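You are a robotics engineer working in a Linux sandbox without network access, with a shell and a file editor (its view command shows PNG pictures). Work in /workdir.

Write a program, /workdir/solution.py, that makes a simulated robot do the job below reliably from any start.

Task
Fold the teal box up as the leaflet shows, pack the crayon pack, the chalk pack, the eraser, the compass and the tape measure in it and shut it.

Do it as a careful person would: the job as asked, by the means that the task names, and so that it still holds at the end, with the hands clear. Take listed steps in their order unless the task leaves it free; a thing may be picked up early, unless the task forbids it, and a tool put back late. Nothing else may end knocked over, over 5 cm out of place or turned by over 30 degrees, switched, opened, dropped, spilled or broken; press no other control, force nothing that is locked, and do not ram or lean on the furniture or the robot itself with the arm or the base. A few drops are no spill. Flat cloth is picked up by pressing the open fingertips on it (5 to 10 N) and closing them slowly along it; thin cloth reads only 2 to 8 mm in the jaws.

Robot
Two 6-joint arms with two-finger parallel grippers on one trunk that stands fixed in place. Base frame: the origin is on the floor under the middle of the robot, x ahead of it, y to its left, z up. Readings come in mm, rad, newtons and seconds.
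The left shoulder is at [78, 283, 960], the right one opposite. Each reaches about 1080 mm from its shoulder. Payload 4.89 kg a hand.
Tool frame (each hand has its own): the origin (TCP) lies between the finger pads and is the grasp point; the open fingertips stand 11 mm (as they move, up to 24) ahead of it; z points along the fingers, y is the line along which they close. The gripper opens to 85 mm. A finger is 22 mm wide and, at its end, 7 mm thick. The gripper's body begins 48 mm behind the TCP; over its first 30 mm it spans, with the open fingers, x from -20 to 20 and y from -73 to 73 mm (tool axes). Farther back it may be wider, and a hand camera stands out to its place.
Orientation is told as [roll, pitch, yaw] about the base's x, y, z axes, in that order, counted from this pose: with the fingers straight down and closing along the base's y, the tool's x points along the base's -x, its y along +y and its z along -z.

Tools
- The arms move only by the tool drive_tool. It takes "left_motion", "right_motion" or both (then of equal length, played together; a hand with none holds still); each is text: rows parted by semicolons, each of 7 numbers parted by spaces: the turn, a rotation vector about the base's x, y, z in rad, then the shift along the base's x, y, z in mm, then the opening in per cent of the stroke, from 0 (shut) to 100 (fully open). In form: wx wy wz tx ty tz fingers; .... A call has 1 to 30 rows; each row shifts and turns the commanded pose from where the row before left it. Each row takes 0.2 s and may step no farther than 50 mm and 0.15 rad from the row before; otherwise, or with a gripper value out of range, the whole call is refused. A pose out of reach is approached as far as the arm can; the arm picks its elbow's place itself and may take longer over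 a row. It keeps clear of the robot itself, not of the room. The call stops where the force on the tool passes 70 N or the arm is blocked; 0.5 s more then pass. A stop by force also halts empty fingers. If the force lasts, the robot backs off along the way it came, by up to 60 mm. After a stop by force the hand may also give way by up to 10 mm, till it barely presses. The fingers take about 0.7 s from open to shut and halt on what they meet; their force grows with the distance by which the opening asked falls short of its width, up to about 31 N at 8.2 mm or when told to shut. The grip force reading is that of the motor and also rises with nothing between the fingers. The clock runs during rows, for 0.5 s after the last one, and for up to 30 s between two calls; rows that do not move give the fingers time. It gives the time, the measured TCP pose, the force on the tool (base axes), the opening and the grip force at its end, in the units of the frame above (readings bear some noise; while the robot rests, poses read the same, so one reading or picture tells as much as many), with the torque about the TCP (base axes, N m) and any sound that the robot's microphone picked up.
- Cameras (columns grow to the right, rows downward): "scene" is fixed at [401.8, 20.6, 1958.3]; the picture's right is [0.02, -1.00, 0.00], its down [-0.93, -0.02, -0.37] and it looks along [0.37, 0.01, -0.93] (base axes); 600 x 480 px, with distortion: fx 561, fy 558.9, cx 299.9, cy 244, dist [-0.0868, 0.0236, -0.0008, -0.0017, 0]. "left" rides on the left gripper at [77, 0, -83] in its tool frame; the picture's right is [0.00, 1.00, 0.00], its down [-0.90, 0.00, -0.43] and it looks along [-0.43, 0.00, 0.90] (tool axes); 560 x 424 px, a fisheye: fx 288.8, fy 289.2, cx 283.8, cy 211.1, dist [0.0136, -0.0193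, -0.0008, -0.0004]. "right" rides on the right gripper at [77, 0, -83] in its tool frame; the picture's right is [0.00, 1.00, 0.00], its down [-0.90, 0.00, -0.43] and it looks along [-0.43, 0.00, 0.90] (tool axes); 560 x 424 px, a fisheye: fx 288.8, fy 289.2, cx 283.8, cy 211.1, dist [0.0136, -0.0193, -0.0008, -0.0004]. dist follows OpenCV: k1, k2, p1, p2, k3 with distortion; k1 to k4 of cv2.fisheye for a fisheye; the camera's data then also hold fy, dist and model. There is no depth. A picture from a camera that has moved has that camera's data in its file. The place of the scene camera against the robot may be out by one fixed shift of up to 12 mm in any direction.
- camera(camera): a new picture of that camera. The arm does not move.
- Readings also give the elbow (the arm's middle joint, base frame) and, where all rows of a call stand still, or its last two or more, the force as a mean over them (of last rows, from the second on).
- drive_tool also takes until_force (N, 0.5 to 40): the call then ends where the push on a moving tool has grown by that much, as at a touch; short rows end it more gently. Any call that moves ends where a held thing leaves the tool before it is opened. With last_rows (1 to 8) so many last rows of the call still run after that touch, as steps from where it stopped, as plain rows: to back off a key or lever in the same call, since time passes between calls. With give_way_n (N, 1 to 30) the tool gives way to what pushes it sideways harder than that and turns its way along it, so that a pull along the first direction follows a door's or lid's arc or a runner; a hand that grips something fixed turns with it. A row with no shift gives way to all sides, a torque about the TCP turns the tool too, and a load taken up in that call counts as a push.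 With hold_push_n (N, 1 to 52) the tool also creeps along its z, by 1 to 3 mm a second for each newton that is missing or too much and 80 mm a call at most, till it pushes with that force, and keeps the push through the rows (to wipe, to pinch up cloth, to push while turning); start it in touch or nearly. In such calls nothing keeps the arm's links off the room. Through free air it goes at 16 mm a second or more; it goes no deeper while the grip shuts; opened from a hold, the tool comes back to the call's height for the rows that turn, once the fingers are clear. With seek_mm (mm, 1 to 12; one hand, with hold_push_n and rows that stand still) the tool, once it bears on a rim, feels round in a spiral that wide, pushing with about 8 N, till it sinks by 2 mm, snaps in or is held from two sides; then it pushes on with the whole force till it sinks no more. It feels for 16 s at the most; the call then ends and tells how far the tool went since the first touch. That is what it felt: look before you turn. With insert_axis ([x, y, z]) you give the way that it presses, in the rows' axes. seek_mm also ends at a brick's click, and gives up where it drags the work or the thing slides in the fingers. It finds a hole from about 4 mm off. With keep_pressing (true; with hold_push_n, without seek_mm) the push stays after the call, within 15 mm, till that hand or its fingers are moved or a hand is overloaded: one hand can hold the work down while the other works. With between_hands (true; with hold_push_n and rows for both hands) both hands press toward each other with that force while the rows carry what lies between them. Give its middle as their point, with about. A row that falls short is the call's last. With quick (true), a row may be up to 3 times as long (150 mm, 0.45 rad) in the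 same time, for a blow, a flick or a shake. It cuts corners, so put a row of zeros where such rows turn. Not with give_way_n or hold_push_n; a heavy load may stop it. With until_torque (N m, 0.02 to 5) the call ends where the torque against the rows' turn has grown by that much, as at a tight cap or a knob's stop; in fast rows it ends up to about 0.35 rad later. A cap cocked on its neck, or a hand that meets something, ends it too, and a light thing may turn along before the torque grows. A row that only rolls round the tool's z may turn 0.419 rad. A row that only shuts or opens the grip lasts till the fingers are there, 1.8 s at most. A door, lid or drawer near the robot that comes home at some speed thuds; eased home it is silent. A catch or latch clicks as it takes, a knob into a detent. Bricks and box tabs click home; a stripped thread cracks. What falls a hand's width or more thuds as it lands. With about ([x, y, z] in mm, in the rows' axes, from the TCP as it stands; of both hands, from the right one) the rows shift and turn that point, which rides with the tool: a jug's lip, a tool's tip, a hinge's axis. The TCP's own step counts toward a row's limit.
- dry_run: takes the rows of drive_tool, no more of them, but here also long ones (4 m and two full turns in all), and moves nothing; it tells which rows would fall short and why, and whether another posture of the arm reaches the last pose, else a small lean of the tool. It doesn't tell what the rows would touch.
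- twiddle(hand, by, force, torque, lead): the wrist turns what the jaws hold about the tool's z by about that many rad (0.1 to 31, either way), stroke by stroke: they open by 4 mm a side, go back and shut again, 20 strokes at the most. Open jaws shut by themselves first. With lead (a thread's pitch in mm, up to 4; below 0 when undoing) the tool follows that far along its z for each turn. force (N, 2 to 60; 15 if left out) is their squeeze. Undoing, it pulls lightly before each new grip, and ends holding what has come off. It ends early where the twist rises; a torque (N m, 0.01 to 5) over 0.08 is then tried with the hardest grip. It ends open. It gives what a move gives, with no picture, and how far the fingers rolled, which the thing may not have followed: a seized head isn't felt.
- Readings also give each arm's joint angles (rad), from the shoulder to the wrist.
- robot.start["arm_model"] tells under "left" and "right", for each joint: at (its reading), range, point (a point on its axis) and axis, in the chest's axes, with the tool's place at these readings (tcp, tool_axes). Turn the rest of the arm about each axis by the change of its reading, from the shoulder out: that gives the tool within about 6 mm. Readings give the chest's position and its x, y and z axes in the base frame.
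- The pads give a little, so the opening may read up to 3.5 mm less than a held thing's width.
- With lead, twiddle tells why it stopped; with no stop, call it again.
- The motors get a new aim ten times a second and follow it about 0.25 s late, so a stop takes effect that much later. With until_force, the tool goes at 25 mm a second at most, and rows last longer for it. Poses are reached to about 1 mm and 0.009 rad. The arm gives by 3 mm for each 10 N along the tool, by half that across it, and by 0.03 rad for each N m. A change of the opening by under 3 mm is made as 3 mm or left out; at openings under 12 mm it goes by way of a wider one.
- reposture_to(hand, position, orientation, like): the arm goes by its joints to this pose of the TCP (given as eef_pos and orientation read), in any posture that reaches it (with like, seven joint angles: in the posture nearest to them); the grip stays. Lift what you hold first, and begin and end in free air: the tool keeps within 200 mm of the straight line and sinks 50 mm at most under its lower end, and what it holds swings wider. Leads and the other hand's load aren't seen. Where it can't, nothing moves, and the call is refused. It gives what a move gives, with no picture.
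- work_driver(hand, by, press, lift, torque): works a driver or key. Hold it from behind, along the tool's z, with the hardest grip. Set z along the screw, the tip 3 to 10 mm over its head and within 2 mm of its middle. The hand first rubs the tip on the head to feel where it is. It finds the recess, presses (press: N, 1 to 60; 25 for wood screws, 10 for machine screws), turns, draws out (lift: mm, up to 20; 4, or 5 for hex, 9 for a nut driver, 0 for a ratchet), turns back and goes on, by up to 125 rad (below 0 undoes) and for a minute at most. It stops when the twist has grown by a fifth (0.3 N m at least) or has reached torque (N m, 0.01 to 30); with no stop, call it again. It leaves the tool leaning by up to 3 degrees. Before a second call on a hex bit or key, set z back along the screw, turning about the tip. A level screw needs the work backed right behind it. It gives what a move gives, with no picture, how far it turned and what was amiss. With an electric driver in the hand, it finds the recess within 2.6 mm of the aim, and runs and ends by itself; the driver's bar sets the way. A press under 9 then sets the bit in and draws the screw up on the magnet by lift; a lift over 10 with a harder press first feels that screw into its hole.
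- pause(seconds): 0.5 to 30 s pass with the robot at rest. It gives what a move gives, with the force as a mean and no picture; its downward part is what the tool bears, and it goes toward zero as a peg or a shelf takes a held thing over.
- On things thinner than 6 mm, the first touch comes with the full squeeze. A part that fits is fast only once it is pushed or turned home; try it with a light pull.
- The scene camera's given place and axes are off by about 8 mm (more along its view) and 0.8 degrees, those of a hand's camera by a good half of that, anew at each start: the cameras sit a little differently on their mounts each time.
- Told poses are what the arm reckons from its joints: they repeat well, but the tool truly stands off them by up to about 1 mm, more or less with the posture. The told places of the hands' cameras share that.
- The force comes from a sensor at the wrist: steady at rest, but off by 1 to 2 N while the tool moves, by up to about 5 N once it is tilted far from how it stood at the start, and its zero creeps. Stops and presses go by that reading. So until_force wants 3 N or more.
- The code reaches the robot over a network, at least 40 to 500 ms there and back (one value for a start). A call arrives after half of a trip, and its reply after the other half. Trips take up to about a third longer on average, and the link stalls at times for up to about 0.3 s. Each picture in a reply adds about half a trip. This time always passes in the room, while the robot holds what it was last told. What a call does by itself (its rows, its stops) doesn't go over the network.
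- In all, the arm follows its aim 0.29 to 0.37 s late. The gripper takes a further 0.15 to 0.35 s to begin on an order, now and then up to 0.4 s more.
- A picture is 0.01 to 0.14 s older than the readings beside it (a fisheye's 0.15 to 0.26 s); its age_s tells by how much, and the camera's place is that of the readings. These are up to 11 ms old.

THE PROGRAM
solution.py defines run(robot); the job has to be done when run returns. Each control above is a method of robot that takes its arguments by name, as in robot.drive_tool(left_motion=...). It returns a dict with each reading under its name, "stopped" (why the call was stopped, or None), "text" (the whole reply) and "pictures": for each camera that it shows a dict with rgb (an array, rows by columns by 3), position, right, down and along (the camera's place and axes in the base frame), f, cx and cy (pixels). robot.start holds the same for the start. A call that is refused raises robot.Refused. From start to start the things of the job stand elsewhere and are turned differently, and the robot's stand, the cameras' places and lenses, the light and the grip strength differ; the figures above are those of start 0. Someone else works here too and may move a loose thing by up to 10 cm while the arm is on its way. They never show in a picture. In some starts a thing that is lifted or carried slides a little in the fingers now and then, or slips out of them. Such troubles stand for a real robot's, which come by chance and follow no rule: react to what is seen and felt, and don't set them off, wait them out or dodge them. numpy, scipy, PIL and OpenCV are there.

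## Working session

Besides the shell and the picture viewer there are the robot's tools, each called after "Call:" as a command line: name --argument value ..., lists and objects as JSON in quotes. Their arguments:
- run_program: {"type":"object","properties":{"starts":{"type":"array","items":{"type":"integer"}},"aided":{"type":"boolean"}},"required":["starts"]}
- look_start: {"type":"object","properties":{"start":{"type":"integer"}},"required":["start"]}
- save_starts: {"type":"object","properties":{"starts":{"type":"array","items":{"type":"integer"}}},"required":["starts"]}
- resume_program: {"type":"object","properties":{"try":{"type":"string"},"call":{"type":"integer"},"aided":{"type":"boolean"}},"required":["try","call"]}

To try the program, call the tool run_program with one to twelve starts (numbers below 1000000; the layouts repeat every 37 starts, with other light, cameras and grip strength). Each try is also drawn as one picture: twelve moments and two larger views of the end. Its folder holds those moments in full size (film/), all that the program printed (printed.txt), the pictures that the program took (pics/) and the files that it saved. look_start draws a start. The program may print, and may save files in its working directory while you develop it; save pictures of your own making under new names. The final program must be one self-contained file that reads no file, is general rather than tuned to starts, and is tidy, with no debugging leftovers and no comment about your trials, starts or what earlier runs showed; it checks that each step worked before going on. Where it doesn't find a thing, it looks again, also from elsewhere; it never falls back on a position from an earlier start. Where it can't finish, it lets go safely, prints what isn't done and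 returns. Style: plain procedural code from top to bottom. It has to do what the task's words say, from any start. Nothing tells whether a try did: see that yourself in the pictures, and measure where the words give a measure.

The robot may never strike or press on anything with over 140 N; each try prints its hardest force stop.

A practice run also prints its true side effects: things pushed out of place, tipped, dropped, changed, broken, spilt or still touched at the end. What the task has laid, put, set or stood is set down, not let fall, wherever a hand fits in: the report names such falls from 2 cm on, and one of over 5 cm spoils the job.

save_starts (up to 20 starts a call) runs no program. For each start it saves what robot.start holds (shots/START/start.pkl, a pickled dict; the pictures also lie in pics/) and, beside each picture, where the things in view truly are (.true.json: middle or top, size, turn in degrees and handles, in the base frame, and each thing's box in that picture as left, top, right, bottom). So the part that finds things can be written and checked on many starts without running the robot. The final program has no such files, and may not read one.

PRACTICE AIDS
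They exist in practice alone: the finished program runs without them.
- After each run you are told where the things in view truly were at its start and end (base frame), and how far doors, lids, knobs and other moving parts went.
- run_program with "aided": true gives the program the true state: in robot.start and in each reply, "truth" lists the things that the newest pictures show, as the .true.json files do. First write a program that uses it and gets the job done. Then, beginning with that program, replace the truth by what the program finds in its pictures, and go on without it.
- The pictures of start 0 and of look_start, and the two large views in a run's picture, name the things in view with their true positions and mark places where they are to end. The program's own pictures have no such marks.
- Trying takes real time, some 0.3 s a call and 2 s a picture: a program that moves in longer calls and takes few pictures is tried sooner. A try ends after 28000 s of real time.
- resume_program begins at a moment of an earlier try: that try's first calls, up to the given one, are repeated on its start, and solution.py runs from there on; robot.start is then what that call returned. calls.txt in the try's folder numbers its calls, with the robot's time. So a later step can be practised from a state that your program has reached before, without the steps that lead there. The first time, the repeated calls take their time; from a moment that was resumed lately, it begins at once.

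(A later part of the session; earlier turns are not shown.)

```bash
cd /workdir && sed -n 1,420p solution.py
```

```text
"""Fold the teal mailer box, pack five things into it and shut it.

Box frame (mm): origin on the table under the middle of the box's floor, u away from the
robot, v toward the lid, z up. Where the lid lies to the robot's right, the frame is a mirror
image and the hands swap their parts. Angles are in degrees; a fold angle is 0 when flat.
"""
import re
from types import SimpleNamespace

import cv2
import numpy as np
from scipy.spatial.transform import Rotation

TABLE = 740.0
U, V, Z = np.eye(3)
DOWN = np.diag([-1.0, 1.0, -1.0])
HANDS = ("left", "right")
SIDES = (("far", 1), ("near", -1))

# What the program knows as it goes: the last reply, the hands' aims, the box, the cameras.
S = SimpleNamespace()


class Trouble(Exception):
    """A step that could not be done."""


def sin(a):
    return np.sin(np.radians(a))


def cos(a):
    return np.cos(np.radians(a))


def turn(vector):
    return Rotation.from_rotvec(np.radians(vector)).as_matrix()


def wrap(a, period=360):
    return (a + period / 2) % period - period / 2


# ---------------------------------------------------------------- shapes

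def slab(outline, low, high, cuts="", bare=False):
    """A convex slab as half-spaces, with points along its rims. Edges marked x are cuts without colour."""
    a = np.array(outline, float)
    step = np.roll(a, -1, 0) - a
    length = np.linalg.norm(step, axis=1)
    along = step / length[:, None]
    out = along[:, ::-1] * (1, -1)
    out *= np.sign(((a - a.mean(0)) * out).sum(1))[:, None]
    planes, painted = np.zeros((18, 4)), np.full(18, not bare)
    planes[:2] = (0, 0, 1, high), (0, 0, -1, -low)
    planes[2:len(a) + 2, :2], planes[2:len(a) + 2, 3] = out, (out * a).sum(1)
    for i, mark in enumerate(cuts):
        painted[i + 2] = mark != "x"
        planes[i + 2, 3] += mark != "x"
    rim = [(*(a[i] + step[i] * (k + 0.5) / n), z, *along[i], 0)
           for i, n in enumerate(np.ceil(length / 9).astype(int)) for k in range(n) for z in (low, high)]
    return SimpleNamespace(planes=planes, painted=painted, rim=np.array(rim), outline=a)


def band(half0, v0, half1, v1):
    return [(-half0, v0), (half0, v0), (half1, v1), (-half1, v1)]


def disc(radius):
    return [(radius * cos(a), radius * sin(a)) for a in np.arange(0, 360, 22.5)]


def make_blank():
    """The panels of the box: name -> (shape, parent, a point of its crease, the way it sticks out)."""
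    def panel(outline, cuts, parent=None, u=0, v=0, out=U):
        return slab(outline, 0, 3, cuts), parent, np.array([u, v, 1.5]), out

    panels = {
        "floor": panel(band(101.3, -78.2, 101.3, 75), "----"),
        "front wall": panel(band(102, -78.2, 102, -126.2), "-x-x", "floor", 0, -78.2, -V),
        "wall top": panel(band(99, -126.2, 99, -133), "-x-x", "front wall", 0, -126.2, -V),
        "inner wall": panel(band(98.8, -133, 96, -178.2), "-xxx", "wall top", 0, -133, -V),
        "back wall": panel(band(101, 75, 101, 123), "-x-x", "floor", 0, 75, V),
        "lid": panel(band(97, 123, 97, 266), "----", "back wall", 0, 123, V),
        "label": (slab(band(87, 131, 87, 255), -0.2, 0.1, bare=True), "lid", Z, U),
        "flap": panel(band(92.3, 266, 81, 306.5), "-xxx", "lid", 0, 266, V)}
    for end, s in SIDES:
        side = np.array([(101.3, -75), (149.7, -75), (149.7, 71.5), (101.3, 71.5)]) * (s, 1)
        front = np.array([(106, -75), (147.7, -75), (147.7, -114), (138, -133.7), (106, -133.7)]) * (s, 1)
        back = np.array([(106, 71.5), (147.7, 71.5), (147.7, 107), (138, 127.2), (106, 127.2)]) * (s, 1)
        wing = np.array([(97, 260), (97, 129.5), (112, 136.5), (125.5, 152), (137.2, 175), (137.2, 244.5)]) * (s, 1)
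        tab = np.array([(38, -178), (74, -178), (74, -181), (38, -181)]) * (s, 1)
        slot = np.array([(38.2, -73.5), (74.2, -73.5), (74.2, -68.5), (38.2, -68.5)]) * (s, 1)
        panels[end + " slot"] = slab(slot, 2.9, 3.1, bare=True), "floor", Z, U
        panels[end + " tab"] = panel(tab, "-xxx", "inner wall", 0, -178, -V)
        panels[end + " side"] = panel(side, "-x--", "floor", s * 101.3, 0, s * U)
        panels[end + " front ear"] = panel(front, "-xxxx", end + " side", 0, -75, -V)
        panels[end + " back ear"] = panel(back, "-xxxx", end + " side", 0, 71.5, V)
        panels[end + " wing"] = panel(wing, "-xxxxx", "lid", s * 97, 0, s * U)
    return panels


PANELS = make_blank()


def block(length, width, height, tint):
    """A block lying flat, and standing on its long side."""
    return [((length, w, h), slab(band(length / 2, -w / 2, length / 2, w / 2), h - 0.5, h), tint)
            for w, h in ((width, height), (height, width))]


def roundel(diameter, height):
    """A yellow disc lying flat, and standing on its rim."""
    return [((diameter, diameter, height), slab(disc(diameter / 2 + 0.3), 15, 16), "yellow"),
            ((diameter, height, diameter), slab(band(22, -height / 2, 22, height / 2), 38, 39), "yellow")]


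# The things to pack, and each way that they can lie: size, the part that the cameras go by, its colour.
THINGS = {
    "crayon pack": block(90, 46, 18, "orange"),
    "chalk pack": block(84, 36, 20, "white"),
    "eraser": block(56, 26, 17, "pink"),
    "compass": [((48, 48, 17), slab(disc(21.3), 16, 17), "white"), *roundel(48, 17)],
    "tape measure": roundel(50, 19)}

WOOD = np.array([180, 140, 100], np.float32)


def place(name, x, y, yaw=0.0, z=0.0, lie=0):
    """The pose of the box or a thing: where the middle of its underside is, and how it is turned."""
    return dict(name=name, x=x, y=y, z=z, yaw=yaw, pitch=0.0, roll=0.0, mirror=1, lie=lie)


def frame(q):
    """The axes and the origin of a pose."""
    axes = Rotation.from_euler("ZYX", [q["yaw"], q["pitch"], q["roll"]], degrees=True).as_matrix()
    return axes * (1, q["mirror"], 1), np.array([q["x"], q["y"], TABLE + q["z"]])


def size(q):
    return THINGS[q["name"]][q["lie"]][0]


def is_round(q):
    return q["name"] in THINGS and size(q)[0] == size(q)[1]


def colour(q):
    return THINGS[q["name"]][q["lie"]][2] if q["name"] in THINGS else "teal"


def apart(a, b):
    return np.hypot(a["x"] - b["x"], a["y"] - b["y"])


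def tilt(q):
    return np.hypot(q["pitch"], q["roll"])


def body(q):
    """Points all over the underside and the top of a thing."""
    length, width, height = size(q)
    flat = [(a * length / 8, b * width / 4) for a in range(-4, 5) for b in range(-2, 3)]
    if is_round(q):
        flat = [*disc(length / 2), *disc(length / 4)[::4]]
    rot, origin = frame(q)
    return np.array([(x, y, z) for z in (0, height) for x, y in flat]) @ rot.T + origin


def bodies(but=None):
    return np.vstack([np.zeros((0, 3)), *(body(q) for name, q in S.things.items() if q and name != but)])


def gap(q, points):
    """How far a thing that lies level keeps from the points."""
    rot, origin = frame(q)
    x, y, _ = abs((points - origin) @ rot).T
    length, width, _ = size(q)
    return (np.hypot(x, y) - length / 2 if is_round(q) else np.maximum(x - length / 2, y - width / 2)).min(initial=99)


def parts(q):
    """The slabs of the box or thing, each with its turn and shift in the base frame."""
    base = frame(q)
    if q["name"] in THINGS:
        return [(THINGS[q["name"]][q["lie"]][1], *base)]
    placed = {}
    for name, (shape, parent, crease, out) in PANELS.items():
        rot, shift = placed[parent][1:] if parent else base
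        fold = turn(np.array([out[1], -out[0], 0]) * q.get(name, 0))
        placed[name] = shape, rot @ fold, shift + rot @ (crease - fold @ crease)
    return list(placed.values())


def cast(q, origin, points):
    """For the rays from origin through points: how far they get, and whether they meet colour."""
    placed = parts(q)
    count = max(len(shape.outline) for shape, _, _ in placed) + 2
    normals = np.array([shape.planes[:count, :3] @ rot.T for shape, rot, _ in placed])
    spans = np.array([shape.planes[:count, 3] - n @ (origin - shift) for (shape, _, shift), n in zip(placed, normals)])
    rays = points - origin
    rays /= np.linalg.norm(rays, axis=1, keepdims=True)
    rates = (rays @ normals.reshape(-1, 3).T).reshape(len(rays), *spans.shape)
    with np.errstate(divide="ignore", invalid="ignore"):
        times = spans / rates
    entries = np.where(rates < 0, times, -np.inf)
    depth = entries.max(2)
    depth[(depth > np.where(rates > 0, times, np.inf).min(2)) | (depth < 0)] = np.inf
    first = depth.argmin(1)
    face = entries[np.arange(len(rays)), first].argmax(1)
    depth = depth.min(1)
    return depth, np.array([shape.painted for shape, _, _ in placed])[first, face] & np.isfinite(depth)


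# ---------------------------------------------------------------- seeing

def eye(pic, q):
    """Place and axes of a picture's camera, with the correction of its mount that q or S holds."""
    mount = np.array([q.get((pic["camera"], i), S.mounts.get((pic["camera"], i), 0.0)) for i in range(8)])
    axes = np.array([pic["right"], pic["down"], pic["along"]], float)
    return pic["position"] + mount[:3] @ axes + (*mount[6:], 0), turn(mount[3:6]) @ axes


def project(pic, q, points):
    origin, axes = eye(pic, q)
    x, y, z = np.moveaxis((points - origin) @ axes.T, -1, 0)
    k = pic["dist"]
    if pic["model"] == "fisheye":
        r = np.hypot(x, y) + 1e-9
        t = np.arctan2(r, z)
        scale = t * np.polyval([k[3], k[2], k[1], k[0], 1], t * t) / r
        a, b = x * scale, y * scale
    else:
        x, y = x / z, y / z
        r = x * x + y * y
        scale = np.polyval([k[4], k[1], k[0], 1], r)
        a = x * scale + 2 * k[2] * x * y + k[3] * (r + 2 * x * x)
        b = y * scale + 2 * k[3] * x * y + k[2] * (r + 2 * y * y)
    return np.stack([pic["cx"] + pic["f"] * a, pic["cy"] + pic["fy"] * b], -1)


def sample(image, pixels, outside=0):
    pixels = pixels.astype(np.float32)
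    return cv2.remap(image, pixels[..., 0], pixels[..., 1], cv2.INTER_LINEAR, borderValue=float(outside))


def ramp(value, low, high):
    return np.clip((value - low) / (high - low), 0, 1).astype(np.float32)


def prepare(pic, camera):
    """Add to a picture how much each pixel looks like each colour, and where the grippers hide things."""
    rgb = cv2.GaussianBlur(pic["rgb"].astype(np.float32), (0, 0), 0.7)
    hue = -np.diff(np.log(rgb + 6), axis=2)
    wood = rgb[(np.linalg.norm(hue + np.diff(np.log(WOOD)), axis=2) < 0.17) & (rgb[..., 0] > 70)]
    if len(wood) > 4000:
        rgb *= WOOD / np.median(wood, 0)
    red, green, blue = np.moveaxis(rgb, -1, 0)
    teal = ramp((green - red) / (green + red + 12), 0.04, 0.34) * (blue > 0.7 * green - 3)
    rg, gb = np.log((red + 6) / (green + 6)), np.log((green + 6) / (blue + 6))
    like = {"orange": ramp(rg, 0.36, 0.52) * ramp(gb, 0.2, 0.4),
            "pink": ramp(rg - gb, 0.08, 0.3) * ramp(gb, 0.45, 0.3),
            "yellow": ramp(gb - 1.3 * rg, 0.2, 0.45) * ramp(gb, 0.35, 0.6),
            "white": ramp(rg, -0.6, -0.25) * ramp(rg + gb, 0.44, 0.2) * ramp(rg - gb, 0.35, 0.2) * ramp(green, 90, 150)}
    for tint in like.values():
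        # Only a thing's top counts: its flanks are darker.
        tint *= ramp(red / np.maximum(70, cv2.dilate(red * tint, np.ones((15, 15)))), 0.35, 0.85)
    like["teal"] = teal
    dark = ((rgb.max(2) < 42) & (teal < 0.4)).astype(np.uint8)
    hidden = cv2.dilate(cv2.morphologyEx(dark, cv2.MORPH_OPEN, np.ones((7, 7))), np.ones((9, 9)))
    return dict(pic, camera=camera, like=like, chroma=(green + blue) / 2 - red, hidden=hidden)


def search(pic, q, reach, yaws):
    """Where, within reach of q and at one of the yaws, its silhouette matches best: (score, pose)."""
    cell, half, height = (2, 60, size(q)[2] - 4) if q["name"] in THINGS else (5, 330, 3)

    def grid(span):
        x, y = np.meshgrid(*[np.arange(-(span // cell), span // cell + 1) * cell] * 2, indexing="ij")
        return np.stack([q["x"] + x, q["y"] + y, np.full(x.shape, TABLE + q["z"] + height)], -1)

    def silhouette(of, points):
        return cast(of, eye(pic, q)[0], points.reshape(-1, 3))[1].reshape(points.shape[:2]).astype(np.float32)

    area, patch = grid(half + reach), grid(half)
    seen = sample(pic["like"][colour(q)], project(pic, q, area), q["name"] in THINGS)
    for twin in S.things.values():
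        if twin and twin["name"] != q["name"] and colour(q) in [tint for _, _, tint in THINGS[twin["name"]]]:
            seen[cv2.dilate(silhouette(twin, area), np.ones((7, 7))) > 0] = 0
    best = -1, q
    for yaw in yaws:
        mask = silhouette(dict(q, yaw=yaw), patch)
        ring = cv2.dilate(mask, np.ones((13, 13))) - cv2.dilate(mask, np.ones((5, 5)))
        scores = cv2.matchTemplate(seen, mask / mask.sum() - 2 * ring / ring.sum(), cv2.TM_CCORR)
        i, j = (np.array(np.unravel_index(scores.argmax(), scores.shape)) - len(scores) // 2) * cell
        if scores.max() > best[0]:
            best = float(scores.max()), dict(q, x=q["x"] + i, y=q["y"] + j, yaw=yaw)
    return best


def rim_points(q, shift=0):
    return np.vstack([(shape.rim[:, :3] + shift * shape.rim[:, 3:]) @ rot.T + at for shape, rot, at in parts(q)])


def outline(pic, q):
    """The rim points at which the picture should show the colour end, and the way out of it."""
    origin, points = eye(pic, q)[0], rim_points(q)
    rays = points - origin
    dist = np.linalg.norm(rays, axis=1)
    across = np.cross(rays, rim_points(q, 1) - points)
    across /= np.linalg.norm(across, axis=1, keepdims=True) + 1e-9
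    wide = across * (1.4 * dist / pic["f"])[:, None]
    depth, met = cast(q, origin, np.vstack([points - wide, points - across / 8, points + across / 8, points + wide]))
    depth, met = depth.reshape(4, -1), met.reshape(4, -1)
    sign = met[1].astype(int) - met[2]
    pixels = project(pic, q, points)
    keep = (sign != 0) & (met[0] == met[1]) & (met[2] == met[3]) & (abs(depth[1:3].min(0) - dist) < 5)
    keep &= sample(pic["hidden"], pixels[None], 1)[0] == 0
    tangent = project(pic, q, rim_points(q, 1)) - pixels
    out = tangent[:, ::-1] * (1, -1) / (np.linalg.norm(tangent, axis=1, keepdims=True) + 1e-9)
    out *= np.sign(((project(pic, q, points + across * sign[:, None]) - pixels) * out).sum(1))[:, None]
    return np.flatnonzero(keep), pixels[keep], out[keep]


def edges(pic, q, pixels, out, reach):
    """How many pixels outward the colour really ends at each of these points; nan where it doesn't."""
    if not len(pixels):
        return np.zeros(0)
    offsets = np.arange(-reach - 3, reach + 3.1, 0.5)
    lines = pixels[:, None] + out[:, None] * offsets[:, None]
    like = sample(pic["like"][colour(q)], lines)
    fall = (like[:, :-6] - like[:, 6:])[:, 3:-3] * (sample(pic["hidden"], lines, 1)[:, 6:-6] == 0)
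    at = (fall * (1 - 0.4 * abs(offsets[6:-6]) / reach)).argmax(1)
    rows = np.arange(len(at))[:, None]
    sharp = sample(pic["chroma"], lines) if colour(q) == "teal" else like
    near = at[:, None] + 6 + np.arange(-4, 5)
    slope = np.maximum(sharp[rows, near - 1] - sharp[rows, near + 1], 0) ** 2 + 1e-9
    return np.where(fall[rows[:, 0], at] > 0.35, (slope * offsets[near]).sum(1) / slope.sum(1), np.nan)


def agreement(pic, q, reach=2):
    """How many of the outline's points the picture bears out, and how many it should."""
    index, pixels, out = outline(pic, q)
    return int((abs(edges(pic, q, pixels, out, reach)) <= reach).sum()), len(index)


def fit(pics, q, spread, reaches=(12, 7, 4, 3, 2)):
    """Adjust the entries of q named in spread, each about that unsure, till the outline meets the edges."""
    names, sigma = list(spread), np.array(list(spread.values()), float)
    prior, q = np.array([q[n] for n in names], float), dict(q)
    for reach in reaches:
        errors, slopes = [], []
        for pic in pics:
            index, pixels, out = outline(pic, q)
            offset = edges(pic, q, pixels, out, reach)
            ok = np.isfinite(offset)
            moved = [{**q, n: q[n] + 0.05} for n in names]
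            shifts = [project(pic, m, rim_points(m)[index[ok]]) - pixels[ok] for m in moved]
            slopes.append(np.array([(s * out[ok]).sum(1) / 0.05 for s in shifts]).T)
            errors.append(offset[ok])
        errors, slopes = np.concatenate(errors), np.vstack(slopes)
        pull, change = (prior - [q[n] for n in names]) / sigma ** 2, np.zeros(len(names))
        for scale in (reach, reach / 2, reach / 4, reach / 4):
            weighted = slopes.T / (1 + ((errors - slopes @ change) / scale) ** 2) ** 2
            change = np.linalg.solve(weighted @ slopes + np.diag(sigma ** -2), weighted @ errors + pull)
        q.update({n: q[n] + c for n, c in zip(names, change)})
    return q


# ---------------------------------------------------------------- moving

def pose(hand):
    """The hand's measured place and axes, corrected so that both arms agree."""
    offset = [S.mounts.get((hand, 6), 0), S.mounts.get((hand, 7), 0), 0]
    axes = Rotation.from_euler("xyz", S.reply[hand + "_orientation"]).as_matrix() @ DOWN
    return np.add(S.reply[hand + "_eef_pos"], offset), axes


def force(hand):
    """The force on the hand, in the box's axes."""
    return S.reply[hand + "_ft_force"] @ frame(S.box)[0]


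def settle(hand):
    S.aim[hand] = (*pose(hand), S.aim[hand][2])


def other(hand):
    return HANDS[hand == "left"]


def shoulder(hand):
    """Where the arm's first axis stands."""
    return np.array([60, 420 if hand == "left" else -420, 960])


def heading(vector):
    return np.degrees(np.arctan2(vector[1], vector[0]))


def twist(hand, stop):
    """How far the wrist is turned at a waypoint."""
    return wrap(heading(-stop[1][:, 0]) - heading(stop[0] - shoulder(hand)))


def spare(hand, point, axes):
    """By how much the arm could stretch beyond this pose."""
    wrist = point - 242 * axes[:, 2] - shoulder(hand)
    out = np.hypot(*wrist[:2])
    slant = np.arctan2(axes[:2, 2] @ wrist[:2] / out, -axes[2, 2])
    return 817 - np.hypot(np.sqrt(max(0, out ** 2 - 134 ** 2)) - 100 * np.cos(slant), wrist[2] - 100 * np.sin(slant))


def eased(hand, stop):
    """The waypoint, leaning about the fingertips toward the shoulder as far as the arm's length demands."""
    point, axes, width = stop
    end, hinge = point + 22 * axes[:, 2], np.cross(point - shoulder(hand), Z)
    for degrees in range(40):
        if spare(hand, point, axes) > (10 if degrees else 6):
            break
```

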